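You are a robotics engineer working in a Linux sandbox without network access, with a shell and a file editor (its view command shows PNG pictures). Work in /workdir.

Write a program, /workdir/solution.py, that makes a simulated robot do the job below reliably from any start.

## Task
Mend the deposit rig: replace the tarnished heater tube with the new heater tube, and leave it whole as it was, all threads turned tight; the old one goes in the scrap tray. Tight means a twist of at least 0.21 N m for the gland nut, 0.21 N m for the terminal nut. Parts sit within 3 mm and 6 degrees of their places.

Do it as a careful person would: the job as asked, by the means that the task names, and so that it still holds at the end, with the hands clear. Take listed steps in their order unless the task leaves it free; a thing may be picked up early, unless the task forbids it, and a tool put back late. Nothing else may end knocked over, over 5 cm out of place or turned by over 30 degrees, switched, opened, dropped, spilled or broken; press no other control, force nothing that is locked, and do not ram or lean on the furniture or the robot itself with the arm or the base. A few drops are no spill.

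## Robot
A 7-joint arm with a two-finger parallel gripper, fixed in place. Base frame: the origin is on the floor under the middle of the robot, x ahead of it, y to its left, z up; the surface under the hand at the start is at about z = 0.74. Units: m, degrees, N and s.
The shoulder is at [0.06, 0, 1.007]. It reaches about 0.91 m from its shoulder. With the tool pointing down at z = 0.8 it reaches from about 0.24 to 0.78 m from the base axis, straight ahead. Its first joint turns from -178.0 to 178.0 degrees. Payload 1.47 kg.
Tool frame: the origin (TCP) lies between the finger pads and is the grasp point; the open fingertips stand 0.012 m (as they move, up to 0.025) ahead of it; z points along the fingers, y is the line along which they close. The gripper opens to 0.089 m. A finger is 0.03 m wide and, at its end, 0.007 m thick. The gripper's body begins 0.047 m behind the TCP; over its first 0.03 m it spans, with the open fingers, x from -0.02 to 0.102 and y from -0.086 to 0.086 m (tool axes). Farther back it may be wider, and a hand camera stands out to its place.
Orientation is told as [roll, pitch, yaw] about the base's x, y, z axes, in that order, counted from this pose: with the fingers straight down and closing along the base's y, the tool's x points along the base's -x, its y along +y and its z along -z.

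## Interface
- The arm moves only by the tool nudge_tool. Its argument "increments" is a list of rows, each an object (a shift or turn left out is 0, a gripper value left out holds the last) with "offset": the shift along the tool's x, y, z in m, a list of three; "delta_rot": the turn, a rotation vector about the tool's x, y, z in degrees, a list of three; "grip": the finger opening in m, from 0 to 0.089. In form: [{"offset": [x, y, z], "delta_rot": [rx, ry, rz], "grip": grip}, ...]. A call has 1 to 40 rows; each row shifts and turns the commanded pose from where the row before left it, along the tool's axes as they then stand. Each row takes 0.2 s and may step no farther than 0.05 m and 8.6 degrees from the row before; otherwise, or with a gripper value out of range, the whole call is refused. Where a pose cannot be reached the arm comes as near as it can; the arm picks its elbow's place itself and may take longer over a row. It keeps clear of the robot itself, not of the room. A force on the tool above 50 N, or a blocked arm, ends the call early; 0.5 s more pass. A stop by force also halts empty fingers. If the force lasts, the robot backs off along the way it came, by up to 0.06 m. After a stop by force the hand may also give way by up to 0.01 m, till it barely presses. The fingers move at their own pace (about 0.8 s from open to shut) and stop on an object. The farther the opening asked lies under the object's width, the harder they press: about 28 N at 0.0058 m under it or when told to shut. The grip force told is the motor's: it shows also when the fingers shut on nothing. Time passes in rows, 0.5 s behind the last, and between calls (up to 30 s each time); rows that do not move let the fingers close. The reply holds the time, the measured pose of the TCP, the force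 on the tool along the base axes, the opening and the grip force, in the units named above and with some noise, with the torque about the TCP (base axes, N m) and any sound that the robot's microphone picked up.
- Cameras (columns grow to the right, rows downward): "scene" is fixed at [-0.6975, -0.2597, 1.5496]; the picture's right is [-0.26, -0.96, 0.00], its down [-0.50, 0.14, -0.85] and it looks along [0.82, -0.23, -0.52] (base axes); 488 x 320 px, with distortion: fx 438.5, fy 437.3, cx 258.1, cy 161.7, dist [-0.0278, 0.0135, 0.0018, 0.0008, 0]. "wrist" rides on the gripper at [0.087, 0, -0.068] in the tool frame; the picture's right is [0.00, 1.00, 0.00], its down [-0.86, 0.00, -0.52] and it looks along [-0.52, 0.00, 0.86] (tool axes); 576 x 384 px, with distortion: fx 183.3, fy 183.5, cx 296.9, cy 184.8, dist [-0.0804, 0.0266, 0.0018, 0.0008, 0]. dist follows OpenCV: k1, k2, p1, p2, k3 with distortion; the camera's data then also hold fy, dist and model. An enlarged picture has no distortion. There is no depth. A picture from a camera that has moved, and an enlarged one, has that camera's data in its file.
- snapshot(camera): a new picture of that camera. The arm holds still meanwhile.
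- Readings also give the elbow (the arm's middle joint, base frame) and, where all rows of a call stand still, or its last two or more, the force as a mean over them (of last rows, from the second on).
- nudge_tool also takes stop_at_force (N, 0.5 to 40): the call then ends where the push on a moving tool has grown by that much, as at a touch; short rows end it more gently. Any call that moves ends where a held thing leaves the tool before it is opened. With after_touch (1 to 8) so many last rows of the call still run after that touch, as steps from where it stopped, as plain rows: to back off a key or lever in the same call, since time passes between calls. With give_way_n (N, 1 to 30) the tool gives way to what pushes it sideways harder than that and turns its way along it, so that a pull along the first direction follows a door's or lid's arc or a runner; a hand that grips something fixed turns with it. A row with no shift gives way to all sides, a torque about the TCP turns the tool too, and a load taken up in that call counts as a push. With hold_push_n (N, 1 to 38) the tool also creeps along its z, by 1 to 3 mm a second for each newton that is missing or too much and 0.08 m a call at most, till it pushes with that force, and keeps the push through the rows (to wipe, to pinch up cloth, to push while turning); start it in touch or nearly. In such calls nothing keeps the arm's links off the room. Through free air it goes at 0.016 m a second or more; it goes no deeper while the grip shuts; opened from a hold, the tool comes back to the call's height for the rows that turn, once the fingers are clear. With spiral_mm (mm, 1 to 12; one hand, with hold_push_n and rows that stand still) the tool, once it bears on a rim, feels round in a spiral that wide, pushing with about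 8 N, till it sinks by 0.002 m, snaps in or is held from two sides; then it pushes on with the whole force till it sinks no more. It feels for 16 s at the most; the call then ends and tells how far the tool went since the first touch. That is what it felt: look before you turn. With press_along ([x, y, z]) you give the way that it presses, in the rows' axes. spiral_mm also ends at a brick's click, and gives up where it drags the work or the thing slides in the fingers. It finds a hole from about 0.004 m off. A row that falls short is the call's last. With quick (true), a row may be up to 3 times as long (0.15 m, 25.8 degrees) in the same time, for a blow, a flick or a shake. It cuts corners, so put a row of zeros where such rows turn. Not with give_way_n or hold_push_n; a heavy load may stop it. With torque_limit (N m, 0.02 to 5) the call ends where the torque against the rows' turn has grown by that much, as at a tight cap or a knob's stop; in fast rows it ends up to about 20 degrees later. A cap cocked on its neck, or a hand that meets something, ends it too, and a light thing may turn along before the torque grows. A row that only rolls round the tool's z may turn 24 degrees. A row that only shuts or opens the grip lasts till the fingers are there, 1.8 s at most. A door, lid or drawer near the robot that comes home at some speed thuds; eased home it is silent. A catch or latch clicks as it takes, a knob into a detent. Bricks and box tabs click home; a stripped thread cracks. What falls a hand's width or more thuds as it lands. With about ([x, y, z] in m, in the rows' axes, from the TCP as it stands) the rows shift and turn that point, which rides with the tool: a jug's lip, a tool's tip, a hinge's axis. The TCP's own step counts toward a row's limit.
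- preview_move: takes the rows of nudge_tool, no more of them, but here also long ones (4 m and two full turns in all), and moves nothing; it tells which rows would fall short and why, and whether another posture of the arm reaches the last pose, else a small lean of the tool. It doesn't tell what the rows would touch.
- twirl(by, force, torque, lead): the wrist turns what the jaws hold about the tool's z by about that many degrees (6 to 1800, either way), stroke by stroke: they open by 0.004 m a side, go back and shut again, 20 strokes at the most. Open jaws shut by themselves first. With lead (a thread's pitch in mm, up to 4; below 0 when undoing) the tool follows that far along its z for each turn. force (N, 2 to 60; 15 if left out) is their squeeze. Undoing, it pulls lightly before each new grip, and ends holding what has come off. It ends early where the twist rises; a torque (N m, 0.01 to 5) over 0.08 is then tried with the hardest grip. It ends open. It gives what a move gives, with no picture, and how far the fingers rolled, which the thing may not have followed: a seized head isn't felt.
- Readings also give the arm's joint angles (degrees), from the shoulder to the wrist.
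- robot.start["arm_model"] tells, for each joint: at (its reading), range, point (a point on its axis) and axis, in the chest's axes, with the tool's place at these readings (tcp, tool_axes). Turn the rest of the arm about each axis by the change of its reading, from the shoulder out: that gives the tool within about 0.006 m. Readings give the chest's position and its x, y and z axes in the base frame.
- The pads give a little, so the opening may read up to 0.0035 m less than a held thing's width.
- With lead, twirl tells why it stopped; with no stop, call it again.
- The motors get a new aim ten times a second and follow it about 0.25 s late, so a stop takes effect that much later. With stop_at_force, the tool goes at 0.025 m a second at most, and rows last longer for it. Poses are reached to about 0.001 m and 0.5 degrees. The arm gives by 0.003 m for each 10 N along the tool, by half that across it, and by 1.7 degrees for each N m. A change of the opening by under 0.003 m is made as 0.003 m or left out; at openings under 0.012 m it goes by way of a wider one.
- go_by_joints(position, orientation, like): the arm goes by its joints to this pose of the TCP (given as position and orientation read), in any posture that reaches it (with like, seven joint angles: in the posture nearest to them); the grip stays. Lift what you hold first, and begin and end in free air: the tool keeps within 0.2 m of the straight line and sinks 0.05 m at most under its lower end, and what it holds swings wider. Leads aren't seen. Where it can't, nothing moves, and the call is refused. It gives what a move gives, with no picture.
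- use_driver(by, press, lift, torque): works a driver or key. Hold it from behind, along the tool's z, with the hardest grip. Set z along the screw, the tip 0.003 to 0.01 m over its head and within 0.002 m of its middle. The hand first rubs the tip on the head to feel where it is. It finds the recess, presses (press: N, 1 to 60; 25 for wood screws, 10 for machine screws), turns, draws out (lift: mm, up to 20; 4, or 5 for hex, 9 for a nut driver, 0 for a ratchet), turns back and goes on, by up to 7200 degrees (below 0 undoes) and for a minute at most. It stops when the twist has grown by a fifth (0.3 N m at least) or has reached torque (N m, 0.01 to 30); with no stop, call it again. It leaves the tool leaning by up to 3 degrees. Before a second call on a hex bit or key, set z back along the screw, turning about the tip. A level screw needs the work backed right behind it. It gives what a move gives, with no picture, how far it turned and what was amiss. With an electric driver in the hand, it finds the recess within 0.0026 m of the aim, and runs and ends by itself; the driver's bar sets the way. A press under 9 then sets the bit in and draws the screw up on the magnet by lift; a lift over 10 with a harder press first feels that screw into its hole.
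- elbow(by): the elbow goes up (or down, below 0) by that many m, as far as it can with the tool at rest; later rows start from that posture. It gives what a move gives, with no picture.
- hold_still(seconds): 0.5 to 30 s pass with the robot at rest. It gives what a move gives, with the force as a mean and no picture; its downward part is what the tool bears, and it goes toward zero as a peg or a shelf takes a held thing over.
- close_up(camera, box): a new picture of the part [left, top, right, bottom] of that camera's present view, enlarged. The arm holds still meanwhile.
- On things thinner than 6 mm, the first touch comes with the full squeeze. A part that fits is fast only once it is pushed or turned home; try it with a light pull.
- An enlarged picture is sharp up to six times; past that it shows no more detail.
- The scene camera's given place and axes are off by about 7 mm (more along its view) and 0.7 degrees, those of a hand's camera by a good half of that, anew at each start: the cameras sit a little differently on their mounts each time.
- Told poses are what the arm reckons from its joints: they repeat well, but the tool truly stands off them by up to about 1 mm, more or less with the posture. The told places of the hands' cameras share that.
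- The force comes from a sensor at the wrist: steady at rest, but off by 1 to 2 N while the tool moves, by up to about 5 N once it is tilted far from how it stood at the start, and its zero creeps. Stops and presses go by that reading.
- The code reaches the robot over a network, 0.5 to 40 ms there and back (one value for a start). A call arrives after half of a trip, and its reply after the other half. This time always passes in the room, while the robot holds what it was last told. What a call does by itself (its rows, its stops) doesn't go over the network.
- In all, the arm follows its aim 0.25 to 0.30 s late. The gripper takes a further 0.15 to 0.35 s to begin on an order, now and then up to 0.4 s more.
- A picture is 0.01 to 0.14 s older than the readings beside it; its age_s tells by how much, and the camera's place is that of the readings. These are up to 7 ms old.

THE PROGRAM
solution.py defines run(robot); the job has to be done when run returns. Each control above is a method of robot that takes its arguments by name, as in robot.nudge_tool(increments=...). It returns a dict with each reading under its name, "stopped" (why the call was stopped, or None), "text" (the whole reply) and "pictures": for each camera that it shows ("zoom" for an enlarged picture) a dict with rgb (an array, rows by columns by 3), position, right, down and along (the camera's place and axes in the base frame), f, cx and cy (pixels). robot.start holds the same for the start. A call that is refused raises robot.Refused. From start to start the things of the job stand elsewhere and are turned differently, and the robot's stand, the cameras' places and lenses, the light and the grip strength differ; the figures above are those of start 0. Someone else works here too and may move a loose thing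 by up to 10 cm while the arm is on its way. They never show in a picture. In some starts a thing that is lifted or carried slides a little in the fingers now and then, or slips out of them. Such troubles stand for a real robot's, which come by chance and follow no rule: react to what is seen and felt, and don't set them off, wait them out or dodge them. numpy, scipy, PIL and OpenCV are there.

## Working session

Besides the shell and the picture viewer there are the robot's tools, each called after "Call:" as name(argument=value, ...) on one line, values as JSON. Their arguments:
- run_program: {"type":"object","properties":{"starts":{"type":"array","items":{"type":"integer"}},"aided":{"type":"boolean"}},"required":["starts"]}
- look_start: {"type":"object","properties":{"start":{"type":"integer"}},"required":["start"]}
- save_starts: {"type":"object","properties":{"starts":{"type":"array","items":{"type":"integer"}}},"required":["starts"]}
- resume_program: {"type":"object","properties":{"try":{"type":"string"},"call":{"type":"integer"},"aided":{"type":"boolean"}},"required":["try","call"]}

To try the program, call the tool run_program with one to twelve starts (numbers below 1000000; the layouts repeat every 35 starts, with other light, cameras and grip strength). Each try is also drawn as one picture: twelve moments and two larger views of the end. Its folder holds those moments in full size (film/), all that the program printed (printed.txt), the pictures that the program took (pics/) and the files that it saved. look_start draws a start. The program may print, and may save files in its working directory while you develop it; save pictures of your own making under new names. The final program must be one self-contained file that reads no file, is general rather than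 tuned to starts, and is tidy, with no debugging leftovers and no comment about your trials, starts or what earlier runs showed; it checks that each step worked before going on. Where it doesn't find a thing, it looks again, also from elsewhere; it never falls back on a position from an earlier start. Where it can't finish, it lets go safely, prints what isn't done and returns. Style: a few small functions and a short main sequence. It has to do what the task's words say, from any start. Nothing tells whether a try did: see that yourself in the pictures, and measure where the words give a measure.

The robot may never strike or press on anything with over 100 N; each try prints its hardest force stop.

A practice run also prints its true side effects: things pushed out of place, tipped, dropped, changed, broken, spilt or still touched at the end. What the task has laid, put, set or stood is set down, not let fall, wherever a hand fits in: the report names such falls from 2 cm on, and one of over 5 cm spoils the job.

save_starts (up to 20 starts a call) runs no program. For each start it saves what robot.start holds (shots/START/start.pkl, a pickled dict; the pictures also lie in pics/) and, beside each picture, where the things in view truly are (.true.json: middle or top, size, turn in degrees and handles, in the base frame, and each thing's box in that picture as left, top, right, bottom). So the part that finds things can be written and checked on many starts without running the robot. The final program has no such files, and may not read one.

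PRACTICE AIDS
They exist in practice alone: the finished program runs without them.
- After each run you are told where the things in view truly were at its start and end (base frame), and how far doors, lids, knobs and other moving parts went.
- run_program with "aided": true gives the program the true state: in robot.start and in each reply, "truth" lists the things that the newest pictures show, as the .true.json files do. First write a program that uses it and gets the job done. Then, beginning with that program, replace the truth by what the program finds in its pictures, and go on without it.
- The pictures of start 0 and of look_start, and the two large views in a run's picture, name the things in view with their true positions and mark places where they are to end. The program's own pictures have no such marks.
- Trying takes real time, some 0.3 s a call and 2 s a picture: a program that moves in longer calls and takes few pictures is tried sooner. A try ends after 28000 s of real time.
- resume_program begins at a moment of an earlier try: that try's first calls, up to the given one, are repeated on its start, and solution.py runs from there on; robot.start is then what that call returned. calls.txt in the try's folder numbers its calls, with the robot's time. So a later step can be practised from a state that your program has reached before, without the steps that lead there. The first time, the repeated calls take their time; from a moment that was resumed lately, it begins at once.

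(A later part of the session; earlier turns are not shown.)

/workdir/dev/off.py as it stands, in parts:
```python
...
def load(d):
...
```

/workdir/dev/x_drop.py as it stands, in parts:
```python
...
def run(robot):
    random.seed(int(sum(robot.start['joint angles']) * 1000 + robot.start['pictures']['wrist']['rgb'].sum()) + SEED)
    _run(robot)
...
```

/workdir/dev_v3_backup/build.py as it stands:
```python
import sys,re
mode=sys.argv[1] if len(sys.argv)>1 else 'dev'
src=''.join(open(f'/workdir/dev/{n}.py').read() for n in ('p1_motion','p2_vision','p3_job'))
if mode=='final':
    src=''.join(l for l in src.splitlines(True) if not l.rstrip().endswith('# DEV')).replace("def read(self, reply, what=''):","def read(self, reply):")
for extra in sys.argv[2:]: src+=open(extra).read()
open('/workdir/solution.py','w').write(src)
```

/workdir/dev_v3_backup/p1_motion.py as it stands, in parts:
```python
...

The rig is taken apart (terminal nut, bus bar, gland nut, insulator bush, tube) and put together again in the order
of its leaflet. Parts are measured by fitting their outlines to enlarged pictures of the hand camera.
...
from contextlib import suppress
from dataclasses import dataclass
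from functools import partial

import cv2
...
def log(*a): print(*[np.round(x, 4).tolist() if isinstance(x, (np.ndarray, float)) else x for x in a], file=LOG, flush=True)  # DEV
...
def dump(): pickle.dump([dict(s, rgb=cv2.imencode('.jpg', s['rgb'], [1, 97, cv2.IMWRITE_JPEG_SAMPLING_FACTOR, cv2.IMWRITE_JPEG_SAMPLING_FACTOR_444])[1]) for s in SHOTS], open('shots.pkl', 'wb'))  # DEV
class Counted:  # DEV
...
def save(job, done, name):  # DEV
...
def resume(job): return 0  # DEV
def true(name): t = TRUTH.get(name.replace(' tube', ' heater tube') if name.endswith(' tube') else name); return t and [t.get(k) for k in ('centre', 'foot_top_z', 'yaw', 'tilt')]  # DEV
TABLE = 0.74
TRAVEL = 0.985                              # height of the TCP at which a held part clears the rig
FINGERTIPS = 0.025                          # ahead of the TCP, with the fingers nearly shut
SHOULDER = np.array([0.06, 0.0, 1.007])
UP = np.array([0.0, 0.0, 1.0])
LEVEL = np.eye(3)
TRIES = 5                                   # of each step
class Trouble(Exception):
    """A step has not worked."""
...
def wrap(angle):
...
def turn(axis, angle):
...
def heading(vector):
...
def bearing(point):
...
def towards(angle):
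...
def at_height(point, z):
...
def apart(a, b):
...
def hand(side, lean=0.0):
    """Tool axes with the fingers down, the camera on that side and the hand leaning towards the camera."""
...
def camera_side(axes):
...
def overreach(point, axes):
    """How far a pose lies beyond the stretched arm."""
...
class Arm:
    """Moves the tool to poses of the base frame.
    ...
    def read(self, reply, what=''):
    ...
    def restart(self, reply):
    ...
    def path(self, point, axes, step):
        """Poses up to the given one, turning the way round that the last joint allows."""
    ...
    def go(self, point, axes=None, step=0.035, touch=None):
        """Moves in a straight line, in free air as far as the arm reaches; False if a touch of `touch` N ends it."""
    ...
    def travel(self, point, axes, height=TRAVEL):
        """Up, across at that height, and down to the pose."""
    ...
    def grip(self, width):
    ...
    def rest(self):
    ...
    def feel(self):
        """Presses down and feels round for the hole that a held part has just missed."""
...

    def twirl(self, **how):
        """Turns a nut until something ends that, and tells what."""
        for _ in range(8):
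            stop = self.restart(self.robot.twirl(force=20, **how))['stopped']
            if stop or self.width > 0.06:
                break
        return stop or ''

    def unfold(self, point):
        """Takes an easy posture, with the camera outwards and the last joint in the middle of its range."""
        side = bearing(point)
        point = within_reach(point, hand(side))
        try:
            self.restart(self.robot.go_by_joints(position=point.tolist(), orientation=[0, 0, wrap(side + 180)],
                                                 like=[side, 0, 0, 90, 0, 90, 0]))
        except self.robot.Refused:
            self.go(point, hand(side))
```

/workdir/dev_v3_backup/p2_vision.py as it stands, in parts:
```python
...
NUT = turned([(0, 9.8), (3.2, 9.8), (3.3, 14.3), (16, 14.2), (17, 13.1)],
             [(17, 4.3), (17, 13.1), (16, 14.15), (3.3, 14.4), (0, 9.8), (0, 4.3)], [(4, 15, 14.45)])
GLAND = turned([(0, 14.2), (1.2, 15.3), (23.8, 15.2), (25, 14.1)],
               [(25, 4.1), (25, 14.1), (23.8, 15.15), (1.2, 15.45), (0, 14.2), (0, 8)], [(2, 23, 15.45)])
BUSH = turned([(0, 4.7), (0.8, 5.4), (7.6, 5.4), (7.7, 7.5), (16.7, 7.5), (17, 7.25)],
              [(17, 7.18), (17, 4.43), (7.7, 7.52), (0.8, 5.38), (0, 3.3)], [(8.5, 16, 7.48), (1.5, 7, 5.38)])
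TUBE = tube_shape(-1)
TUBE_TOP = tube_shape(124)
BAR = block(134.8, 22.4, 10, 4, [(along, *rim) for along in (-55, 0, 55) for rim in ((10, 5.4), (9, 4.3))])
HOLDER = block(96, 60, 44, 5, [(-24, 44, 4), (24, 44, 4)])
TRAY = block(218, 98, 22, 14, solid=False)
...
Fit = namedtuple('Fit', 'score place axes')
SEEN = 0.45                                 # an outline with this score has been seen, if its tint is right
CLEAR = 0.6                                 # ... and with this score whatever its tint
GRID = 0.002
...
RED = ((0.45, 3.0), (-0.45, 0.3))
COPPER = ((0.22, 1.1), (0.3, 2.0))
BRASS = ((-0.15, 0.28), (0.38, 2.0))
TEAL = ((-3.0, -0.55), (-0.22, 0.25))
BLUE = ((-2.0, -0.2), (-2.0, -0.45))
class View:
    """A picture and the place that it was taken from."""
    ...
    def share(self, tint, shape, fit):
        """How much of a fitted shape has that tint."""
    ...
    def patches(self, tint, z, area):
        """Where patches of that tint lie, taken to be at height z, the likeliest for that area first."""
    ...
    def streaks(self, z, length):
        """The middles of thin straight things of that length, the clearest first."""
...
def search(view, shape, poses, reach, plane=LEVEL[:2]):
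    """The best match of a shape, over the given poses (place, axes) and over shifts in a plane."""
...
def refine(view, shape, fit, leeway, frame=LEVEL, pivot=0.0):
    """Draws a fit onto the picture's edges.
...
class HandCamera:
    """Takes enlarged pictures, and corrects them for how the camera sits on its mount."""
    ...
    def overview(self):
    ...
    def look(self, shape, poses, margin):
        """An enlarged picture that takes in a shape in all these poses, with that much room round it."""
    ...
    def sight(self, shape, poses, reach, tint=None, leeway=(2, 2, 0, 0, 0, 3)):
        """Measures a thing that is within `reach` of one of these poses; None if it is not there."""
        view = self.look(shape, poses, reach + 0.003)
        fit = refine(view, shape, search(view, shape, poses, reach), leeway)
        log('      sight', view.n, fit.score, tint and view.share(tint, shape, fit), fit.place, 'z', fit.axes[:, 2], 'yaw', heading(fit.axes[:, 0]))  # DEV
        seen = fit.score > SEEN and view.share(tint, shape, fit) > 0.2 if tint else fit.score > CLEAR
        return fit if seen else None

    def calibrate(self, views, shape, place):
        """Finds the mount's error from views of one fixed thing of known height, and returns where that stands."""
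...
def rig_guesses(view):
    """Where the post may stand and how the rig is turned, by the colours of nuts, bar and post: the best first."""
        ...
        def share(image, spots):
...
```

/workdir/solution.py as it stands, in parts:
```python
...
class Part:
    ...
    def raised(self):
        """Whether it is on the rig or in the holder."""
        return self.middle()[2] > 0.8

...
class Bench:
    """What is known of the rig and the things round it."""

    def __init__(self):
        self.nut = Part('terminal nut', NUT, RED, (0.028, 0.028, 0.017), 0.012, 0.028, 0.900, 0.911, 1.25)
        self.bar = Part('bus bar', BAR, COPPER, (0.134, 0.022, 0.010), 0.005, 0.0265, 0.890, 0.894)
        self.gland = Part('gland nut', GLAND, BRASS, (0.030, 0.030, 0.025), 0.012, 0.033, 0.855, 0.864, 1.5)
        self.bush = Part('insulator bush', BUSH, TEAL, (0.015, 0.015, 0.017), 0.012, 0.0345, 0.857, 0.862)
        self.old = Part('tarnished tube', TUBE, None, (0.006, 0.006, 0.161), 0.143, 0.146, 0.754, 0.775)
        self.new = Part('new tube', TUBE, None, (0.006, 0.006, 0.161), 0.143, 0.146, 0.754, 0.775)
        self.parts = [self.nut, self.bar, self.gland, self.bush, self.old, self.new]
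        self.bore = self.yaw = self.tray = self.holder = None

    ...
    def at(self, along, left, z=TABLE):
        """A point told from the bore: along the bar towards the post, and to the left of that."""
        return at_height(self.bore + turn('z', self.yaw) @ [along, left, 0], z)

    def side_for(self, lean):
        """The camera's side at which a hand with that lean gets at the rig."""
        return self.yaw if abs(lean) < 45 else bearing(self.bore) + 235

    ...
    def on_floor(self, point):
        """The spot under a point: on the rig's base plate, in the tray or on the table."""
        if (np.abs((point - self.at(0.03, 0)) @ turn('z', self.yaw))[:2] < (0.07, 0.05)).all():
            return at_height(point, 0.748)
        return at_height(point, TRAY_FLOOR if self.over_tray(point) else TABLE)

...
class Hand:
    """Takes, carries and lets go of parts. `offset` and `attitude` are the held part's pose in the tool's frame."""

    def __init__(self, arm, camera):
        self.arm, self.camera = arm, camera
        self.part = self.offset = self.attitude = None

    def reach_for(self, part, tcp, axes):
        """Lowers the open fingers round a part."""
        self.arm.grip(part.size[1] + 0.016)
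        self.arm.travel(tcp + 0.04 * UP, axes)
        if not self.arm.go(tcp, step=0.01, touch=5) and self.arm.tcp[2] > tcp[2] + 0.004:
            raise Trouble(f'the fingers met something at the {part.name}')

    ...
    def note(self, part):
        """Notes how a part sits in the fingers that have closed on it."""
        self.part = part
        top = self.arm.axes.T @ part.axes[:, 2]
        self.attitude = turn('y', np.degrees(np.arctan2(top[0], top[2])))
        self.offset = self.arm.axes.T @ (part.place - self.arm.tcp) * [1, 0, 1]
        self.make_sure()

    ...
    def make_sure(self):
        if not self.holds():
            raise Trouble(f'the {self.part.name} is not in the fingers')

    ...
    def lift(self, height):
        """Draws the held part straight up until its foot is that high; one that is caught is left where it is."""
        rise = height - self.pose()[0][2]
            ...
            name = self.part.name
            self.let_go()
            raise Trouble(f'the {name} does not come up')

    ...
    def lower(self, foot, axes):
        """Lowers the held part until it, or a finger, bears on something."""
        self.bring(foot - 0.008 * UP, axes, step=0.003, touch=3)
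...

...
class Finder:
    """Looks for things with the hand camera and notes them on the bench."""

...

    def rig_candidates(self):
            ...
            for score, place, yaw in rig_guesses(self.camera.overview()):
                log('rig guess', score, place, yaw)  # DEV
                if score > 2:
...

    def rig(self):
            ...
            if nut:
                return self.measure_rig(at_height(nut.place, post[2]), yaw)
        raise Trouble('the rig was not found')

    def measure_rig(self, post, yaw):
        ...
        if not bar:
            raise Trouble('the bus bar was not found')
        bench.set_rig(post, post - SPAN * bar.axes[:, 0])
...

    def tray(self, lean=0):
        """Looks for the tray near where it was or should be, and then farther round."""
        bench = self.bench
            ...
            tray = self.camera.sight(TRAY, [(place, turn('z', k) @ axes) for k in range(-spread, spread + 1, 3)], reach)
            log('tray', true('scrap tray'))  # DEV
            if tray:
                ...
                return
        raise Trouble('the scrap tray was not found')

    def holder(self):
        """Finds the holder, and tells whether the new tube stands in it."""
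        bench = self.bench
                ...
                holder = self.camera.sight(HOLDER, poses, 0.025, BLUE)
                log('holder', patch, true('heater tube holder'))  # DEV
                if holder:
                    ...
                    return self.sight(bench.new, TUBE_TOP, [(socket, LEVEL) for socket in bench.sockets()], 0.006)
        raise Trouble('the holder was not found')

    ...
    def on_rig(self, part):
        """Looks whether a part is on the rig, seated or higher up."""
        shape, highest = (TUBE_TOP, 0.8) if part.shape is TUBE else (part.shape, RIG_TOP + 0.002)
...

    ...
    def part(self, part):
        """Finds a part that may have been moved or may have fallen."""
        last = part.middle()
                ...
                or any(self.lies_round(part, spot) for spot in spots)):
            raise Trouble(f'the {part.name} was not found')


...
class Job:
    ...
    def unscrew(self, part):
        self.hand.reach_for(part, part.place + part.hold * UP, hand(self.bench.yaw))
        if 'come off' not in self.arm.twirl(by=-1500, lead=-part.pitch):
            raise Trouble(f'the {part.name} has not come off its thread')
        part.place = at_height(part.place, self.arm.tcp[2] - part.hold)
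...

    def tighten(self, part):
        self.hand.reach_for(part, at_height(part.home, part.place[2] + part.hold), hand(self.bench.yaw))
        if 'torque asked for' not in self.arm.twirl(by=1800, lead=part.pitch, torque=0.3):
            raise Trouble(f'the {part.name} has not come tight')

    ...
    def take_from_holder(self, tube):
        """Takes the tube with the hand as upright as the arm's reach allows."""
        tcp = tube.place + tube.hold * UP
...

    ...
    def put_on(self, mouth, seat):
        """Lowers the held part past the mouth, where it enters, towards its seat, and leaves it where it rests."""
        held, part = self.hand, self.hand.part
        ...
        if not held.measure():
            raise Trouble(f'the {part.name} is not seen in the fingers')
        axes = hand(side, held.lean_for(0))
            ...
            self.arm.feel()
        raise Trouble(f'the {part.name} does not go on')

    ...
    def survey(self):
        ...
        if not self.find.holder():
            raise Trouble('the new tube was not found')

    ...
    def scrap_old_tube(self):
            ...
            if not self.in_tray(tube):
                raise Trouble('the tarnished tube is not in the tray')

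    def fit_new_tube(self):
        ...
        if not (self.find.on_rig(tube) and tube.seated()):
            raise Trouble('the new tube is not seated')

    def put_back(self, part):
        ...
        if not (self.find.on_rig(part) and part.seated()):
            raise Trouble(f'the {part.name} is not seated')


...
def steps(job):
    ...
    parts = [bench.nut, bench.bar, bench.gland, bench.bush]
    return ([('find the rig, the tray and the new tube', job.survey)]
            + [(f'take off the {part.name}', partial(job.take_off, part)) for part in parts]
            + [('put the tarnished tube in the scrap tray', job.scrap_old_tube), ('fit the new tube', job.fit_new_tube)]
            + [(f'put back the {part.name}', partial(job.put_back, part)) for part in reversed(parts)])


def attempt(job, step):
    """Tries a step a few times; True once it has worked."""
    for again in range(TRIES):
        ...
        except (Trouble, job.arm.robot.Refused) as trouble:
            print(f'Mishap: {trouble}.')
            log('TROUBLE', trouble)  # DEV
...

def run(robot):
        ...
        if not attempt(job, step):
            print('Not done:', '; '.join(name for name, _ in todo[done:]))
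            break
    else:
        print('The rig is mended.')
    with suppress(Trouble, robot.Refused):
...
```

```bash
cd /workdir/dev && cat > p3_job.py <<'E'


# ---------------------------------------------------------------- the things on the bench

SPAN = 0.055                                # from the bore to the post
NECK_TOP = 0.8645
RIG_TOP = 0.915                             # of the tube and the stud
HOLDER_TOP = 0.784
PLATE_TOP = 0.748
TRAY_FLOOR = 0.744


@dataclass(eq=False)
class Part:
    name: str
    shape: object
    tint: object
    size: tuple                             # length, width, height
    waist: float                            # where the fingers take it, above its foot
    hold: float                             # height of the TCP above its foot, for a grip on the rig
    seat: float                             # height of its foot in the whole rig
    rest: float                             # ... and at most, when it has only been put on
    pitch: float = 0.0                      # of its thread, in mm
    home: object = None                     # where its foot belongs
    place: object = None                    # where its foot was last seen or left
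    axes: object = None

    def middle(self):
        return self.place + self.axes[:, 2] * self.size[2] / 2

    def across(self, way):
        """Its size along a direction."""
        return self.size[2 if abs(self.axes[:, 2] @ way) > 0.7 else 1]

    def raised(self):
        """Whether it is on the rig or in the holder."""
        return self.middle()[2] > 0.8

    def seated(self):
        return self.raised() and abs(self.place[2] - self.seat) < 0.0025

    def lying(self, spot, axes):
        """A copy of it that lies on that spot with these axes."""
        middle = spot + replace(self, axes=axes).across(UP) / 2 * UP
        return replace(self, place=middle - axes[:, 2] * self.size[2] / 2, axes=axes)

    def ways_to_lie(self, spot):
        if self.shape is BAR:
            ways = [turn('z', yaw) for yaw in range(0, 180, 3)] + [turn('xz', (90, yaw)) for yaw in range(0, 360, 3)]
        elif self.shape is TUBE:
            ways = [turn('yz', (90, yaw)) for yaw in range(0, 180, 2)]
        else:
            ways = [LEVEL, turn('y', 180)] + [turn('yz', (90, yaw)) for yaw in range(0, 360, 10)]
        return [(self.lying(spot, axes).place, axes) for axes in ways]

    def balls(self):
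        length, width, height = self.size
        way = self.axes[:, 0] * (length - width) + self.axes[:, 2] * max(0, height - width)
        return np.array([(*(self.middle() + way * k), width / 2) for k in np.linspace(-0.5, 0.5, 17)])


def outline_of(length, width):
    return [(x, y) for x in np.linspace(-length / 2, length / 2, 23) for y in np.linspace(-width / 2, width / 2, 11)
            if abs(x) > 0.49 * length or abs(y) > 0.49 * width]


def room_round(part, obstacles):
    """The least gap between a part and the obstacles, as seen from above."""
    own, others = part.balls().T[:, :, None], np.vstack(obstacles).T[:, None]
    return np.min(apart(own, others) - own[3] - others[3])


def awkwardness(tcp, axes, width, obstacles):
    """0 where the hand, open round something that wide, keeps clear of all else and the arm gets there with ease."""
    finger = width / 2 + 0.015
    boxes = [((-0.016, -finger, -0.02), (0.016, finger, FINGERTIPS)),
             ((-0.02, -finger - 0.03, -0.05), (0.02, finger + 0.03, -0.005)),
             ((-0.04, -0.075, -0.09), (0.11, 0.075, -0.047)),
             ((-0.05, -0.06, -0.35), (0.11, 0.06, -0.09))]
    low, high = np.array(boxes).transpose(1, 0, 2)[:, :, None]
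    gaps = [0.012 - overreach(tcp + 0.04 * UP, axes), apart(tcp - 0.25 * axes[:, 2], SHOULDER) - 0.29]
    for balls in obstacles:
        local = (balls[:, :3] - tcp) @ axes
        gaps.append(np.min(np.linalg.norm(local - np.clip(local, low, high), axis=2) - balls[:, 3]))
    return sum(8000 * max(0, 0.012 - gap) + 100000 * max(0, 0.002 - gap) for gap in gaps)


class Bench:
    """What is known of the rig and the things round it."""

    def __init__(self):
        self.nut = Part('terminal nut', NUT, RED, (0.028, 0.028, 0.017), 0.012, 0.028, 0.900, 0.911, 1.25)
        self.bar = Part('bus bar', BAR, COPPER, (0.134, 0.022, 0.010), 0.005, 0.0265, 0.890, 0.894)
        self.gland = Part('gland nut', GLAND, BRASS, (0.030, 0.030, 0.025), 0.012, 0.033, 0.855, 0.864, 1.5)
        self.bush = Part('insulator bush', BUSH, TEAL, (0.015, 0.015, 0.017), 0.012, 0.0345, 0.857, 0.862)
        self.old = Part('tarnished tube', TUBE, None, (0.006, 0.006, 0.161), 0.143, 0.146, 0.754, 0.775)
        self.new = Part('new tube', TUBE, None, (0.006, 0.006, 0.161), 0.143, 0.146, 0.754, 0.775)
        self.parts = [self.nut, self.bar, self.gland, self.bush, self.old, self.new]
        self.bore = self.yaw = self.tray = self.holder = None

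    def set_rig(self, post, bore):
        self.bore, self.yaw = at_height(bore, TABLE), heading(post - bore)
        for part in self.parts:
            part.home = at_height(post if part in (self.nut, self.bar) else bore, part.seat)

    def at(self, along, left, z=TABLE):
        """A point told from the bore: along the bar towards the post, and to the left of that."""
        return at_height(self.bore + turn('z', self.yaw) @ [along, left, 0], z)

    def within(self, point, along, left):
        u, v, _ = (point - self.bore) @ turn('z', self.yaw)
        return along[0] < u < along[1] and abs(v) < left

    def side_for(self, lean):
        """The camera's side at which a hand with that lean gets at the rig."""
        return self.yaw if abs(lean) < 40 else bearing(self.bore) + 145 + 90 * np.sign(lean)

    def sockets(self):
        return [self.holder.place + self.holder.axes @ [along, 0, 0.004] for along in (-0.024, 0.024)]

    def over_tray(self, point):
        return (np.abs((point - self.tray.place) @ self.tray.axes)[:2] < (0.107, 0.047)).all()

    def on_floor(self, point):
        """The spot under a point: on the rig's base plate, in the tray or on the table."""
        if self.within(point, (-0.04, 0.1), 0.05):
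            return at_height(point, PLATE_TOP)
        return at_height(point, TRAY_FLOOR if self.over_tray(point) else TABLE)

    def obstacles(self, but):
        """All that is in the way, but for one part, each thing as an array of balls (x, y, z, radius)."""
        tray, holder = self.tray, self.holder
        things = [
            [(*self.at(along, left, z), 0.012) for z in np.arange(0.75, 0.91, 0.01)
             for along, left, top in ((0, 0, 0.855), (SPAN, 0, 0.905), (0, 0.02, 0.83), (0, 0.04, 0.85)) if z < top],
            [(*self.at(x + 0.03, y, PLATE_TOP - 0.005), 0.003) for x, y in outline_of(0.134, 0.094)],
            [(*(tray.place + tray.axes @ [x, y, 0.018]), 0.004) for x, y in outline_of(0.214, 0.094)],
            [(*(holder.place + holder.axes @ [x, y, z]), 0.008) for x, y in outline_of(0.08, 0.044)
             for z in (0.008, 0.022, 0.036)],
            [(*self.at(0.39, left, 0.83), 0.12) for left in np.arange(-0.3, 0.31, 0.05)]]      # the leaflet
        return [np.array(thing) for thing in things] + [part.balls() for part in self.parts if part is not but]


# ---------------------------------------------------------------- the hand and what it holds

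Plan = namedtuple('Plan', 'cost part tcp axes ready')


def upright_lean(top):
    """The hand's lean at which a held part stands upright, if its top points that way in the tool's frame."""
    return np.degrees(np.arctan2(-top[0], -top[2]))


class Hand:
    """Takes, carries and lets go of parts.

    `offset` and `attitude` are the held part's pose in the tool's frame. `setting` is how the tool has to stand
    to set it down on the table, or None for a tube that can only go back in the holder.
    """

    def __init__(self, arm, camera):
        self.arm, self.camera = arm, camera
        self.part = self.offset = self.attitude = self.width = self.setting = None

    def reach_for(self, part, tcp, axes):
        """Lowers the open fingers round a part."""
        self.arm.grip(part.across(axes[:, 1]) + 0.016)
        self.arm.travel(tcp + 0.04 * UP, axes)
        if not self.arm.go(tcp, step=0.01, touch=5) and self.arm.tcp[2] > tcp[2] + 0.007:
            raise Trouble(f'the fingers met something at the {part.name}')

    def take(self, part, tcp, axes, setting):
        self.reach_for(part, tcp, axes)
        self.arm.grip(0.0)
        self.note(part, setting)

    def note(self, part, setting):
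        """Notes how a part sits in the fingers that have closed on it."""
        tool = self.arm.axes
        self.part, self.width, self.setting = part, part.across(tool[:, 1]), setting
        top = tool.T @ part.axes[:, 2]
        self.attitude = turn('x', -90 * np.sign(top[1])) if abs(top[1]) > 0.7 else turn('y', upright_lean(top) + 180)
        middle = tool.T @ (part.middle() - self.arm.tcp) * [1, 0, 1]
        self.offset = middle - self.attitude[:, 2] * part.size[2] / 2
        self.make_sure()

    def holds(self):
        return self.part is not None and abs(self.arm.width - self.width) < 0.003

    def make_sure(self):
        if not self.holds():
            raise Trouble(f'the {self.part.name} is not in the fingers')

    def pose(self):
        return self.arm.tcp + self.arm.axes @ self.offset, self.arm.axes @ self.attitude

    def lean(self):
        return upright_lean(self.attitude[:, 2])

    def measure(self):
        """Looks how the held part sits in the fingers now; a tube is seen end-on, so it is taken as it was gripped."""
        part, pads = self.part, np.array([0, 0, 0.015])
        if part.shape is TUBE:
            return
        view = self.camera.look(part.shape, [self.pose()], 0.012)
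        tool = view.tool
        poses = [(view.tcp + tool @ (pads + turn('y', tilt) @ (self.offset - pads)),
                  tool @ turn('y', tilt) @ self.attitude) for tilt in range(-15, 16, 3)]
        fit = search(view, part.shape, poses, 0.014, tool.T[[0, 2]])
        fit = refine(view, part.shape, fit, (4, 1, 4, 0.3, 3, 0.3), tool, part.waist)
        log('      hold', view.n, part.name, fit.score, 'was', self.offset * 1000, 'is', tool.T @ (fit.place - view.tcp) * 1000, 'z', tool.T @ fit.axes[:, 2], fit.place, true(part.name))  # DEV
        if fit.score < SEEN:
            raise Trouble(f'the {part.name} is not seen in the fingers')
        self.offset, self.attitude = tool.T @ (fit.place - view.tcp), tool.T @ fit.axes

    def laying(self, spot, side):
        """The plan to set the held part down on that spot, with the camera on that side."""
        axes = turn('z', side) @ self.setting
        part = self.part.lying(spot, axes @ self.attitude)
        return Plan(0, part, part.place - axes @ self.offset, axes, False)

    def bring(self, foot, axes, **how):
        self.arm.go(foot - axes @ self.offset, axes, **how)
        self.make_sure()

    def lift(self, height):
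        """Draws the held part straight up until its foot is that high; one that is caught is left where it is."""
        rise = height - self.pose()[0][2]
        if rise > 0 and not self.arm.go(self.arm.aim + rise * UP, step=0.01, touch=15):
            name = self.part.name
            self.let_go()
            raise Trouble(f'the {name} does not come up')

    def carry(self, foot, axes):
        hanging = max(0.025, *(-(pose @ self.offset)[2] for pose in (axes, self.arm.aim_axes)))
        self.arm.travel(foot - axes @ self.offset, axes, RIG_TOP + 0.018 + hanging)

    def lower(self, foot, axes):
        """Lowers the held part until it, or a finger, bears on something."""
        self.bring(foot - 0.012 * UP, axes, step=0.003, touch=3)
        log('      lowered', self.part.name, self.pose()[0])  # DEV

    def let_go(self):
        part, self.part = self.part, None
        part.place, part.axes = self.pose()
        self.arm.grip(self.width + 0.012)
        self.arm.go(self.arm.aim + 0.04 * UP, step=0.02)


def grips(part, floor, for_rig):
    """The ways to take a part that lies on that floor. A ready one lets it be put on the rig without a regrip."""
    top, standing = part.axes[:, 2], abs(part.axes[2, 2]) > 0.7
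    if part.shape is BAR:
        sides = heading(part.axes[:, 0]) + np.array([0, 180])
    else:
        sides = np.arange(0, 360, 15) if standing else heading(top) + np.arange(0, 360, 180 if part.shape is TUBE else 90)
    shifts = np.linspace(-1, 1, 5) * max(0.007, max(part.size) / 2 - 0.025)
    gap = -0.001 if part.shape is TUBE else 0.0045 if part.shape is BUSH and top[2] > 0.7 else 0.0015
    for side, lean, shift in product(sides, (0, 8, 17, -17, 30, -30, -45), shifts):
        axes, way = hand(side, lean), towards(side)
        if part.shape is TUBE and shift * (top @ way) < 0:
            part = part.lying(floor, part.axes @ turn('y', 180))
            top = part.axes[:, 2]
        tips = at_height(part.middle() + shift * way, floor[2] + gap + 0.015 * abs(axes[2, 0]))
        off_waist = abs(shift - (part.waist - part.size[2] / 2) * (top @ way))
        on_rig = upright_lean(axes.T @ top)
        ready = for_rig and abs(top @ axes[:, 1]) < 0.7 and abs(on_rig) < 76 and off_waist < 0.024
        if ready:
            cost = abs(lean) + on_rig / 10 + 2000 * off_waist
        elif top[2] < -0.7:
            cost = 150 + abs(lean - 8) + 2000 * abs(shift - 0.007)
        else:
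            cost = 150 + abs(lean) + 500 * abs(shift)
        yield Plan(cost, part, tips - FINGERTIPS * axes[:, 2], axes, ready)


def setting_for(part, axes):
    """How the tool is to stand to set a part down again: as it took it, or so that one on its head or edge topples."""
    if part.axes[2, 2] < -0.7:
        return hand(0, -62)
    if part.shape is BAR and part.axes[2, 2] < 0.7:
        return hand(0) @ turn('x', 35)
    return turn('z', -camera_side(axes)) @ axes


# ---------------------------------------------------------------- finding things

class Finder:
    """Looks for things with the hand camera and notes them on the bench."""

    def __init__(self, arm, camera, bench):
        self.arm, self.camera, self.bench = arm, camera, bench

    def rig_candidates(self):
        guesses = [g for picture in self.arm.robot.start['pictures'].values() for g in rig_guesses(View(picture))]
        spots = [place for score, place, _ in sorted(guesses, key=lambda g: -g[0]) if score > 3]
        for spot in spots + [SHOULDER + 0.55 * towards(side) for side in (0, -45, 45, -90, 90)]:
            self.arm.unfold(at_height(spot - 0.1 * towards(bearing(spot)), 1.1))
            for score, place, yaw in rig_guesses(self.camera.overview()):
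                log('rig guess', score, place, yaw)  # DEV
                if score > 2:
                    yield at_height(place, self.bench.nut.seat), yaw

    def rig(self):
        for post, yaw in self.rig_candidates():
            self.arm.go(at_height(post, 1.04), hand(bearing(post)))
            poses = [(post + rise * UP, LEVEL) for rise in (-0.008, 0, 0.008)]
            nut = self.camera.sight(NUT, poses, 0.03, RED, (15, 15, 15, 0, 0, 0))
            if nut:
                return self.measure_rig(at_height(nut.place, post[2]), yaw)
        raise Trouble('the rig was not found')

    def measure_rig(self, post, yaw):
        arm, camera, bench = self.arm, self.camera, self.bench
        views = []
        for side, z in ((0, 1.02), (-100, 1.02), (-100, 0.95), (0, 0.95), (100, 0.95), (100, 1.02)):
            arm.go(at_height(post, z), hand(bearing(post) + side))
            views.append(camera.look(NUT, [(post, LEVEL)], 0.02))
        post = camera.calibrate(views, NUT, post)
        poses = [(at_height(post, bench.bar.seat), turn('z', yaw + k)) for k in range(-30, 31, 2)]
        bar = camera.sight(BAR, poses, 0.002, COPPER)
        if not bar:
            raise Trouble('the bus bar was not found')
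        bench.set_rig(post, post - SPAN * bar.axes[:, 0])
        for part in bench.parts:
            part.place, part.axes = part.home, bar.axes

    def tray(self, setting=hand(0)):
        """Looks for the tray near where it was or should be, and then farther round."""
        bench = self.bench
        _, place, axes = bench.tray or (0, bench.at(0.04, -0.25), turn('z', bench.yaw - 90))
        for along, left, reach, spread in ((0, -0.15, 0.01, 3), (0, -0.15, 0.12, 45), (-0.08, -0.22, 0.12, 90)):
            self.arm.travel(bench.at(along, left, 1.0), turn('z', bench.yaw - 90) @ setting)
            poses = [(place, turn('z', k) @ axes) for k in range(-spread, spread + 1, 3)]
            tray = self.camera.sight(TRAY, poses, reach)
            log('tray', true('scrap tray'))  # DEV
            if tray and tray.score > CLEAR:
                bench.tray = tray
                return
        raise Trouble('the scrap tray was not found')

    def holder(self):
        """Finds the holder, and tells whether the new tube stands in it."""
        bench = self.bench
        for along, left in ((0.02, 0.14), (-0.1, 0.25), (0.1, 0.25)):
            self.arm.travel(bench.at(along, left, 1.04), hand(bench.yaw), 1.04)
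            for patch in self.camera.overview().patches(BLUE, TABLE + 0.03, 0.008):
                if apart(patch, bench.at(0.05, 0.15)) > 0.3:
                    continue
                self.arm.go(at_height(patch, TRAVEL), hand(bearing(patch)))
                poses = [(at_height(patch, TABLE), turn('z', yaw)) for yaw in range(0, 180, 4)]
                holder = self.camera.sight(HOLDER, poses, 0.025, BLUE)
                log('holder', patch, true('heater tube holder'))  # DEV
                if holder:
                    bench.holder = holder
                    return self.sight(bench.new, TUBE_TOP, [(socket, LEVEL) for socket in bench.sockets()], 0.006)
        raise Trouble('the holder was not found')

    def sight(self, part, shape, poses, reach, leeway=(2, 2, 0, 0, 0, 0)):
        fit = self.camera.sight(shape, poses, reach, part.tint, leeway)
        log('   seen', part.name, fit and fit.place, true(part.name))  # DEV
        if fit:
            part.place, part.axes = fit.place, fit.axes
        return fit

    def on_rig(self, part):
        """Looks whether a part is on the rig, seated or higher up."""
        shape, highest = (TUBE_TOP, 0.8) if part.shape is TUBE else (part.shape, RIG_TOP + 0.002)
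        leeway = (0.5, 0.5, 2, 0, 0, 2) if part.shape is BAR else (2, 2, 2, 0, 0, 0)
        for low, high in ((part.seat - 0.003, part.rest + 0.002), (part.rest, highest)):
            self.arm.travel(at_height(part.home, max(0.95, high + part.size[2] + 0.03)), hand(self.bench.yaw))
            poses = [(at_height(part.home, z), turn('z', self.bench.yaw)) for z in np.arange(low, high, 0.002)]
            fit = self.sight(part, shape, poses, 0.003, leeway)
            if fit:
                return fit
        return None

    def near(self, part, point, side):
        """Looks whether a part lies near that point, any way up; twice if it is off the middle of the search."""
        self.arm.travel(at_height(point, TRAVEL), hand(self.bench.yaw + side))
        for _ in range(2):
            fit = self.sight(part, part.shape, part.ways_to_lie(self.bench.on_floor(point)), 0.02, (3, 3, 1, 1, 1, 5))
            if not fit or apart(part.middle(), point) < 0.012:
                break
            point = part.middle()
        return fit

    def hints(self, part, spot, side):
        """Looks over the bench round that spot for what might be the part."""
        bench = self.bench
        self.arm.travel(at_height(spot, 1.0), hand(bench.yaw + side))
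        view = self.camera.overview()
        if part.shape is TUBE:
            hints = [hint for hint in view.streaks(TABLE + 0.003, part.size[2])
                     if part is bench.old or apart(hint, bench.old.middle()) > 0.03]
        else:
            hints = view.patches(part.tint, TABLE + 0.01, part.size[0] * part.size[1])
        hints = [hint for hint in hints if apart(hint, spot) < 0.3 and bench.within(hint, (-0.32, 0.22), 0.6)]
        log('   hints', view.n, np.array(hints[:4]), true(part.name))  # DEV
        return hints[:4]

    def sightings(self, part):
        """Looks for a part where it was last known to be, then on the rig, then all over the bench."""
        last = part.middle()
        if not part.raised():
            yield self.near(part, last, -90 if part.shape is TUBE else 0)
        yield self.on_rig(part)
        spots = [self.bench.at(*spot) for spot in ((-0.14, -0.1), (0.03, -0.3), (-0.08, 0.22), (0.08, 0))]
        for spot, side in product([last] + spots, (-90, 90)):
            for hint in self.hints(part, spot, side):
                yield self.near(part, hint, side)

    def part(self, part):
        """Finds a part that may have been moved or may have fallen."""
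        best = Fit(0, part.place, part.axes)
        for fit in filter(None, self.sightings(part)):
            best = max(best, fit, key=lambda fit: fit.score)
            if best.score > (CLEAR if part.tint else CLEAR + 0.08):
                break
        _, part.place, part.axes = best
        if not best.score:
            raise Trouble(f'the {part.name} was not found')


# ---------------------------------------------------------------- the job

class Job:
    def __init__(self, robot):
        self.arm = Arm(robot)
        self.camera = HandCamera(self.arm)
        self.bench = Bench()
        self.hand = Hand(self.arm, self.camera)
        self.find = Finder(self.arm, self.camera, self.bench)
        self.tried = []

    def easiest(self, plans, obstacles):
        """The plan with the most room for the hand, and if possible one that has not been tried before."""
        def cost(plan):
            tried = sum(apart(plan.tcp, old.tcp) < 0.006 and np.abs(plan.axes - old.axes).max() < 0.2
                        for old in self.tried)
            swing = abs(wrap(camera_side(plan.axes) - self.bench.yaw))
            return (plan.cost + 100 * tried + swing / 20
                    + awkwardness(plan.tcp, plan.axes, plan.part.across(plan.axes[:, 1]), obstacles))
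        plan = min(plans, key=cost)
        log('      plan', round(cost(plan)), round(plan.cost), 'uv', np.round((plan.tcp - self.bench.bore) @ turn('z', self.bench.yaw), 3)[:2], 'side', round(wrap(camera_side(plan.axes) - self.bench.yaw)), 'lean', round(np.degrees(np.arcsin(-plan.axes[2, 0]))), 'top', round(plan.part.axes[2, 2]), 'ready' * int(plan.ready))  # DEV
        self.tried.append(plan)
        return plan

    # ------------------------------------------------------------ taking and setting down

    def unscrew(self, part):
        self.hand.reach_for(part, part.place + part.hold * UP, hand(self.bench.yaw))
        if 'come off' not in self.arm.twirl(by=-1500, lead=-part.pitch):
            raise Trouble(f'the {part.name} has not come off its thread')
        part.place = at_height(part.place, self.arm.tcp[2] - part.hold)
        self.hand.note(part, hand(0))

    def tighten(self, part):
        self.hand.reach_for(part, at_height(part.home, part.place[2] + part.hold), hand(self.bench.yaw))
        if 'torque asked for' not in self.arm.twirl(by=1800, lead=part.pitch, torque=0.3):
            raise Trouble(f'the {part.name} has not come tight')

    def take_from_rig(self, part):
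        if part.pitch and part.place[2] < part.rest + 0.003:
            self.unscrew(part)
        elif part.shape is TUBE:
            axes = hand(self.bench.side_for(60), 60)
            self.hand.take(part, part.place + part.waist * UP - 0.018 * axes[:, 2], axes, hand(0, -30))
        else:
            self.hand.take(part, part.place + part.hold * UP, hand(self.bench.yaw), hand(0))
        self.hand.lift(RIG_TOP + 0.015)

    def take_from_holder(self, tube):
        """Takes the tube with the hand as upright as the arm's reach allows."""
        tcp = tube.place + tube.hold * UP
        leans = [hand(bearing(tcp), lean) for lean in range(0, -31, -3)]
        self.hand.take(tube, tcp, min(leans, key=lambda axes: max(0, overreach(tcp + 0.055 * UP, axes))), None)
        self.hand.lift(HOLDER_TOP + 0.012)

    def take_from_table(self, part):
        """Takes a part that lies about, and tells whether it can go on the rig as it is held."""
        bench = self.bench
        obstacles = bench.obstacles(part)
        for_rig = part is not bench.old and (part.shape is not TUBE or room_round(part, obstacles) > 0.004)
        plan = self.easiest(grips(part, bench.on_floor(part.middle()), for_rig), obstacles)
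        part.place, part.axes = plan.part.place, plan.part.axes
        self.hand.take(part, plan.tcp, plan.axes, setting_for(part, plan.axes))
        self.hand.lift(self.hand.pose()[0][2] + 0.02)
        return plan.ready

    def set_down(self):
        """Sets the held part on a free spot of the table."""
        bench, held = self.bench, self.hand
        obstacles, now, plans = bench.obstacles(held.part), camera_side(self.arm.aim_axes), []
        for along, left, swing in product((-0.14, -0.2), np.arange(-0.38, 0.25, 0.035), range(-135, 181, 45)):
            plan = held.laying(bench.at(along, left), now + swing)
            cramped = max(0, 0.04 - room_round(plan.part, obstacles))
            cost = 100 * apart(plan.tcp, bench.at(-0.05, -0.14)) + abs(swing) / 10 + 10000 * cramped
            plans.append(plan._replace(cost=cost))
        plan = self.easiest(plans, obstacles)
        held.carry(plan.part.place + 0.035 * UP, plan.axes)
        held.lower(plan.part.place, plan.axes)
        held.let_go()

    def fetch(self, part):
        """Ends with the part in the hand, ready to be put on; one that lies badly is first laid out better."""
        for _ in range(6):
            if part.raised():
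                return self.take_from_rig(part)
            if self.take_from_table(part):
                return
            self.set_down()
            self.find.part(part)
        raise Trouble(f'the {part.name} could not be taken upright')

    def put_on(self, mouth, seat):
        """Lowers the held part past the mouth, where it enters, towards its seat, and leaves it where it rests."""
        held, part = self.hand, self.hand.part
        side = self.bench.side_for(held.lean())
        held.carry(mouth + 0.018 * UP, hand(side, held.lean()))
        held.measure()
        axes = hand(side, held.lean())
        mouth = mouth + AIM_OFF  # DEV
        held.bring(mouth + 0.004 * UP, axes)
        entered = min(part.rest + 0.015 * abs(axes[2, 0]), mouth[2] - 0.003)
        for _ in range(4):
            foot = held.pose()[0]
            held.lower(seat if foot[2] < mouth[2] - 0.005 else at_height(foot, seat[2]), axes)
            if held.pose()[0][2] < entered:
                return held.let_go()
            self.arm.feel()
        raise Trouble(f'the {part.name} does not go on')

    def lay_in_tray(self):
        bench, held = self.bench, self.hand
        self.find.tray(held.setting)
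        plan = held.laying(at_height(bench.tray.place, TRAY_FLOOR), heading(bench.tray.axes[:, 0]))
        for height in (0.1, 0.035):
            held.bring(plan.part.place + height * UP, plan.axes)
        held.lower(plan.part.place, plan.axes)
        held.let_go()

    def in_tray(self, tube):
        self.find.part(tube)
        if tube.raised():
            return False
        self.find.tray()
        return all(self.bench.over_tray(tube.middle() + k * tube.axes[:, 2]) for k in (-0.078, 0.078))

    def free_hand(self):
        """Puts away what is still held after a mishap, or notes that it is lost, and brings the hand up."""
        arm, bench, held = self.arm, self.bench, self.hand
        arm.rest()
        self.camera.overview()  # DEV
        if held.holds():
            held.lift(RIG_TOP + 0.015 if bench.within(arm.tcp, (-0.04, 0.1), 0.04) else held.pose()[0][2] + 0.005)
            if held.setting is None:
                socket = min(bench.sockets(), key=lambda socket: apart(socket, SHOULDER))
                self.put_on(at_height(socket, HOLDER_TOP), socket)
            else:
                self.set_down()
        elif held.part:
            fallen = held.part.lying(bench.on_floor(arm.tcp), turn('y', 90))
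            held.part.place, held.part.axes, held.part = fallen.place, fallen.axes, None
        arm.grip(min(arm.width + 0.016, 0.06))
        arm.go(at_height(arm.aim, max(arm.aim[2], TRAVEL)))

    # ------------------------------------------------------------ the steps

    def survey(self):
        if self.bench.bore is None:
            self.find.rig()
        self.find.tray()
        if not self.find.holder():
            raise Trouble('the new tube was not found')

    def take_off(self, part):
        bench = self.bench
        self.find.part(part)
        if part.pitch and part.seated():
            part.home = at_height(part.place, part.seat)
            bench.set_rig(bench.nut.home, bench.gland.home)
        if part.raised():
            self.take_from_rig(part)
            self.set_down()

    def scrap_old_tube(self):
        tube = self.bench.old
        if not self.in_tray(tube):
            (self.take_from_rig if tube.raised() else self.take_from_table)(tube)
            self.lay_in_tray()
            if not self.in_tray(tube):
                raise Trouble('the tarnished tube is not in the tray')

    def fit_new_tube(self):
        tube = self.bench.new
        if self.find.holder():
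            self.take_from_holder(tube)
        else:
            self.find.part(tube)
            if tube.seated():
                return
            self.fetch(tube)
        self.put_on(at_height(tube.home, NECK_TOP), tube.home)
        if not (self.find.on_rig(tube) and tube.seated()):
            raise Trouble('the new tube is not seated')

    def put_back(self, part):
        self.find.part(part)
        if not part.seated():
            self.fetch(part)
            self.put_on(at_height(self.bench.new.place if part is self.bench.bush else part.home, RIG_TOP), part.home)
        if part.pitch:
            self.tighten(part)
        if not (self.find.on_rig(part) and part.seated()):
            raise Trouble(f'the {part.name} is not seated')


AIM_OFF = np.zeros(3)  # DEV
def steps(job):
    bench = job.bench
    parts = [bench.nut, bench.bar, bench.gland, bench.bush]
    return ([('find the rig, the tray and the new tube', job.survey)]
            + [(f'take off the {part.name}', partial(job.take_off, part)) for part in parts]
            + [('put the tarnished tube in the scrap tray', job.scrap_old_tube), ('fit the new tube', job.fit_new_tube)]
            + [(f'put back the {part.name}', partial(job.put_back, part)) for part in reversed(parts)])


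def attempt(job, step):
    """Tries a step a few times; True once it has worked."""
    for again in range(TRIES):
        try:
            if again:
                job.free_hand()
            step()
            return True
        except (Trouble, job.arm.robot.Refused) as trouble:
            print(f'Mishap: {trouble}.')
            log('TROUBLE', trouble)  # DEV
        finally:  # DEV
            dump()  # DEV
    return False


def run(robot):
    robot = Counted(robot)  # DEV
    job = Job(robot)
    first = resume(job)  # DEV
    todo = steps(job)
    for done, (name, step) in enumerate(todo):
        if done < first: continue  # DEV
        save(job, done, name)  # DEV
        if not attempt(job, step):
            print('Not done:', '; '.join(name for name, _ in todo[done:]))
            break
    else:
        print('The rig is mended.')
    with suppress(Trouble, robot.Refused):
        job.free_hand()
E
python - <<'E'
s=open('p1_motion.py').read()
s=s.replace("from dataclasses import dataclass\nfrom functools import partial\n","from dataclasses import dataclass, replace\nfrom functools import partial\nfrom itertools import product\n")
old=s[s.index("    def twirl(self, **how):"):s.index("    def unfold(")]
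new='''    def twirl(self, **how):
        """Turns a nut until something ends that, and tells what. The fingers are kept from climbing off it."""
        highest = self.aim[2] + 0.006
        for _ in range(8):
            stop = self.restart(self.robot.twirl(force=20, **how))['stopped']
            if stop or self.width > 0.06:
                break
            if self.aim[2] > highest + 0.001:
                self.go(at_height(self.aim, highest), touch=5)
        return stop or ''

'''
s=s.replace(old,new); open('p1_motion.py','w').write(s)
s=open('p2_vision.py').read()
s=s.replace("""        seen = fit.score > SEEN and view.share(tint, shape, fit) > 0.2 if tint else fit.score > CLEAR
        return fit if seen else None
""","""        return fit if fit.score > SEEN and (not tint or view.share(tint, shape, fit) > 0.3) else None
""")
s=s.replace("""SEEN = 0.45                                 # an outline with this score has been seen, if its tint is right
CLEAR = 0.6                                 # ... and with this score whatever its tint""","""SEEN = 0.45                                 # an outline with this score has probably been seen
CLEAR = 0.6                                 # ... and with this score surely""")
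open('p2_vision.py','w').write(s)
E
python build.py dev x_drop.py
cat > t10.py <<'E'
import sys,pickle,time; sys.path.insert(0,'/workdir')
import solution as S, numpy as np
from solution import *
S.log=lambda *a: print(*a)
class J(Job):
    def __init__(s): s.bench=Bench(); s.tried=[]
j=J(); b=j.bench
st=pickle.load(open('/workdir/runs/027_start11/state7.pkl','rb'))
b.bore,b.yaw,b.tray,b.holder=*st['bench'][:2],*[Fit(*f) for f in st['bench'][2:]]
for p,v in zip(b.parts,st['parts']): p.home,p.place,p.axes=v
def tryit(p,ax=None,spot=None,for_rig=True):
    if ax is not None:
        q=p.lying(b.on_floor(b.at(*spot)),turn('z',b.yaw)@ax); p.place,p.axes=q.place,q.axes
    t=time.time(); ob=b.obstacles(p); print(p.name,end=' ')
    plan=j.easiest(grips(p,b.on_floor(p.middle()),for_rig),ob)
    top=plan.axes.T@plan.part.axes[:,2]
    att=turn('y',upright_lean(top)+180)
    print('     on rig',round(upright_lean(top)),np.round(att[:,2]-top,2),round(time.time()-t,1))
for p in (b.bush,b.gland,b.bar,b.nut): tryit(p)
for p in (b.bush,b.gland,b.nut):
    for ax in (LEVEL,turn('y',180),turn('yz',(90,40)),turn('yz',(90,200))): tryit(p,ax,(-.15,.05))
    tryit(p,turn('yz',(90,40)),(.03,-.03)); tryit(p,turn('yz',(90,40)),(-.2,.3))
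tryit(b.bar,turn('xz',(90,30)),(-.15,-.3))
for y in (0,60,120): tryit(b.new,turn('yz',(90,y)),(-.2,.1)); tryit(b.new,for_rig=False)
E
python t10.py
```

```text
insulator bush       plan 254 184 uv [-0.013  0.156] side 29 lean -30 top 0 
     on rig 150 [-0.5   1.    0.87] 0.0
gland nut       plan 0 0 uv [-0.14 -0.15] side 0 lean 0 top 1 ready
     on rig 0 [ 0. -0. -0.] 0.2
bus bar       plan 57 0 uv [ 0.049 -0.132] side -21 lean 0 top 1 ready
     on rig 0 [ 0.  0. -0.] 0.0
terminal nut       plan 0 0 uv [-0.089 -0.201] side 0 lean 0 top 1 ready
     on rig 0 [ 0. -0. -0.] 0.2
insulator bush       plan 0 0 uv [-0.15  0.05] side 0 lean 0 top 1 ready
     on rig 0 [0. 0. 0.] 0.2
insulator bush       plan 152 150 uv [-0.143  0.057] side 45 lean 8 top -1 
     on rig -172 [-0. -0.  0.] 0.2
insulator bush       plan 26 24 uv [-0.147  0.052] side 40 lean 17 top 0 ready
     on rig -73 [-0. -0.  0.] 0.0
insulator bush       plan 18 10 uv [-0.16   0.046] side -160 lean 17 top 0 ready
     on rig -73 [0. 0. 0.] 0.0
insulator bush       plan 1320 198 uv [ 0.011 -0.046] side 40 lean -45 top 0 
     on rig -135 [-0. -0. -0.] 0.0
insulator bush       plan 12 10 uv [-0.192  0.307] side 40 lean 17 top 0 ready
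     on rig -73 [-0. -0.  0.] 0.0
gland nut       plan 1 0 uv [-0.15  0.05] side -15 lean 0 top 1 ready
     on rig 0 [0. 0. 0.] 0.2
gland nut       plan 153 150 uv [-0.145  0.041] side -60 lean 8 top -1 
     on rig -172 [-0.  0.  0.] 0.2
gland nut       plan 27 25 uv [-0.14   0.058] side 40 lean 30 top 0 ready
     on rig -60 [ 0. -0.  0.] 0.0
gland nut       plan 24 16 uv [-0.154  0.049] side -160 lean 17 top 0 ready
     on rig -73 [0. 0. 0.] 0.0
gland nut       plan 1420 198 uv [ 0.011 -0.046] side 40 lean -45 top 0 
     on rig -135 [-0. -0. -0.] 0.0
gland nut       plan 367 64 uv [-0.181  0.316] side -140 lean -45 top 0 ready
     on rig 45 [0. 0. 0.] 0.0
terminal nut       plan 1 0 uv [-0.15  0.05] side 15 lean 0 top 1 ready
     on rig 0 [0. 0. 0.] 0.2
terminal nut       plan 153 150 uv [-0.145  0.059] side 60 lean 8 top -1 
     on rig -172 [-0. -0.  0.] 0.2
terminal nut       plan 31 24 uv [-0.142  0.057] side -140 lean -17 top 0 ready
     on rig 73 [ 0.  0. -0.] 0.0
terminal nut       plan 25 24 uv [-0.16   0.046] side 20 lean -17 top 0 ready
     on rig 73 [ 0. -0. -0.] 0.0
terminal nut       plan 1520 198 uv [ 0.011 -0.046] side 40 lean -45 top 0 
     on rig -135 [-0. -0. -0.] 0.0
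terminal nut       plan 2027 198 uv [-0.184  0.281] side 130 lean -45 top 0 
     on rig 36 [-0.58 -1.   -0.81] 0.0
bus bar       plan 152 150 uv [-0.15 -0.3 ] side 30 lean 0 top 0 
     on rig 4 [-0.06 -1.   -1.  ] 0.0
new tube       plan 47 38 uv [-0.137  0.1  ] side -180 lean -17 top 0 ready
     on rig 73 [ 0.  0. -0.] 0.0
new tube       plan 150 150 uv [-0.2  0.1] side 0 lean 0 top 0 
     on rig 90 [ 0. -0. -0.] 0.0
new tube       plan 27 24 uv [-0.169  0.154] side 60 lean 17 top 0 ready
     on rig -73 [ 0. -0.  0.] 0.0
new tube       plan 153 150 uv [-0.2  0.1] side 60 lean 0 top 0 
     on rig 90 [-0.  0. -0.] 0.0
new tube       plan 27 24 uv [-0.169  0.046] side -60 lean 17 top 0 ready
     on rig -73 [-0. -0.  0.] 0.0
new tube       plan 153 150 uv [-0.2  0.1] side -60 lean 0 top 0 
     on rig 90 [ 0.  0. -0.] 0.0
```

```bash
cd /workdir && python - <<'E'
import pickle,glob
f=sorted(glob.glob('shots/*/start.pkl'))[0]
s=pickle.load(open(f,'rb'))
m=s['arm_model']
print(type(m), m.keys() if hasattr(m,'keys') else '')
for j in (m['joints'] if 'joints' in m else m): print(j)
E
grep -h -o 'q7 [-0-9.]*' runs/02[67]*/log.txt | awk '{print $2}' | sort -n | sed -n '1p;$p'
```

```text
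<class 'dict'> dict_keys(['at', 'range', 'point', 'axis', 'slides', 'tcp', 'tool_axes'])
at
range
point
axis
slides
tcp
tool_axes
-175.7
169.5
```

```bash
cd /workdir && python - <<'E'
import pickle,glob,numpy as np
f=sorted(glob.glob('shots/*/start.pkl'))[0]
m=pickle.load(open(f,'rb'))['arm_model']
for k in m: print(k,np.round(m[k],3).tolist())
E
grep -h -E 'q7 -?1[67][0-9]' runs/02[67]*/log.txt | cut -c1-170 | shuf -n 8 --random-source=solution.py
```

```text
at [-74.58, -2.88, -1.14, 85.86, -0.04, 96.99, 104.24]
range [[-175.0, 175.0], [-116.0, 118.0], [-175.0, 175.0], [-3.0, 181.0], [-175.0, 175.0], [-95.0, 178.0], [-175.0, 175.0]]
point [[0.06, 0.0, 0.0], [0.06, 0.0, 0.0], [0.056, 0.014, 0.293], [0.069, -0.037, 0.295], [0.15, -0.357, 0.414], [0.15, -0.357, 0.414], [0.169, -0.431, 0.317]]
axis [[0.0, 0.0, 1.0], [0.964, 0.266, 0.0], [-0.013, 0.048, 0.999], [0.969, 0.247, 0.001], [0.245, -0.962, 0.122], [0.969, 0.246, 0.0], [0.0, -0.0, -1.0]]
   .  t 623.1 [0.4864, 0.447, 0.9857] [0.6, -1.4, 45.7] F [0.2, -0.1, 0.5] T [0.02, 0.03, 0.0] w 0.022 0.1 q7 -165.2  
   .  t 567.9 [0.4806, -0.4531, 0.9558] [0.2, 0.5, -59.3] F [0.8, -0.9, -0.7] T [0.11, 0.11, 0.02] w 0.0287 27.6 q7 -164.0  
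   .  t 511.0 [0.51, 0.2702, 0.8996] [0.6, -0.4, 39.7] F [0.0, -0.7, -1.3] T [0.1, 0.0, 0.0] w 0.03 28.1 q7 -175.5 STOP it has come off its thread and is still held finge
   .  t 157.7 [0.5652, -0.3299, 0.9309] [-1.0, -0.2, -40.2] F [0.1, -0.2, -0.1] T [0.04, 0.02, 0.0] w 0.042 0.1 q7 -166.7  fingers rolled: -861.0 | strokes: 7
   .  t 262.4 [0.3853, 0.5547, 0.9699] [0.1, 0.6, 55.8] F [0.4, 0.4, 0.2] T [-0.04, 0.07, -0.01] w 0.0281 27.7 q7 -162.5  
   .  t 267.4 [0.6141, -0.2806, 0.9691] [0.3, -0.3, -40.8] F [-0.3, 0.3, -0.1] T [-0.05, -0.04, 0.0] w 0.0281 27.9 q7 -160.9  
   .  t 477.9 [0.3815, 0.4812, 0.8936] [-0.1, -0.2, 64.9] F [0.2, -0.5, 0.7] T [0.07, 0.03, 0.0] w 0.0454 0.0 q7 -168.7  fingers rolled: -720.0 | strokes: 5
   .  t 472.2 [0.3458, 0.5157, 0.9696] [-0.1, -0.2, 65.2] F [-0.1, 0.1, -1.5] T [-0.01, -0.01, -0.02] w 0.0301 27.9 q7 -166.8  Traceback (most recent call last):
  File "<stdin>", line 4, in <module>
    return _wrapfunc(a, 'round', decimals=decimals, out=out)
    return _wrapit(obj, method, *args, **kwds)
    result = getattr(arr, method)(*args, **kwds)
numpy._core._exceptions._UFuncOutputCastingError: Cannot cast ufunc 'multiply' output from dtype('float64') to dtype('bool') with casting rule 'same_kind'
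```

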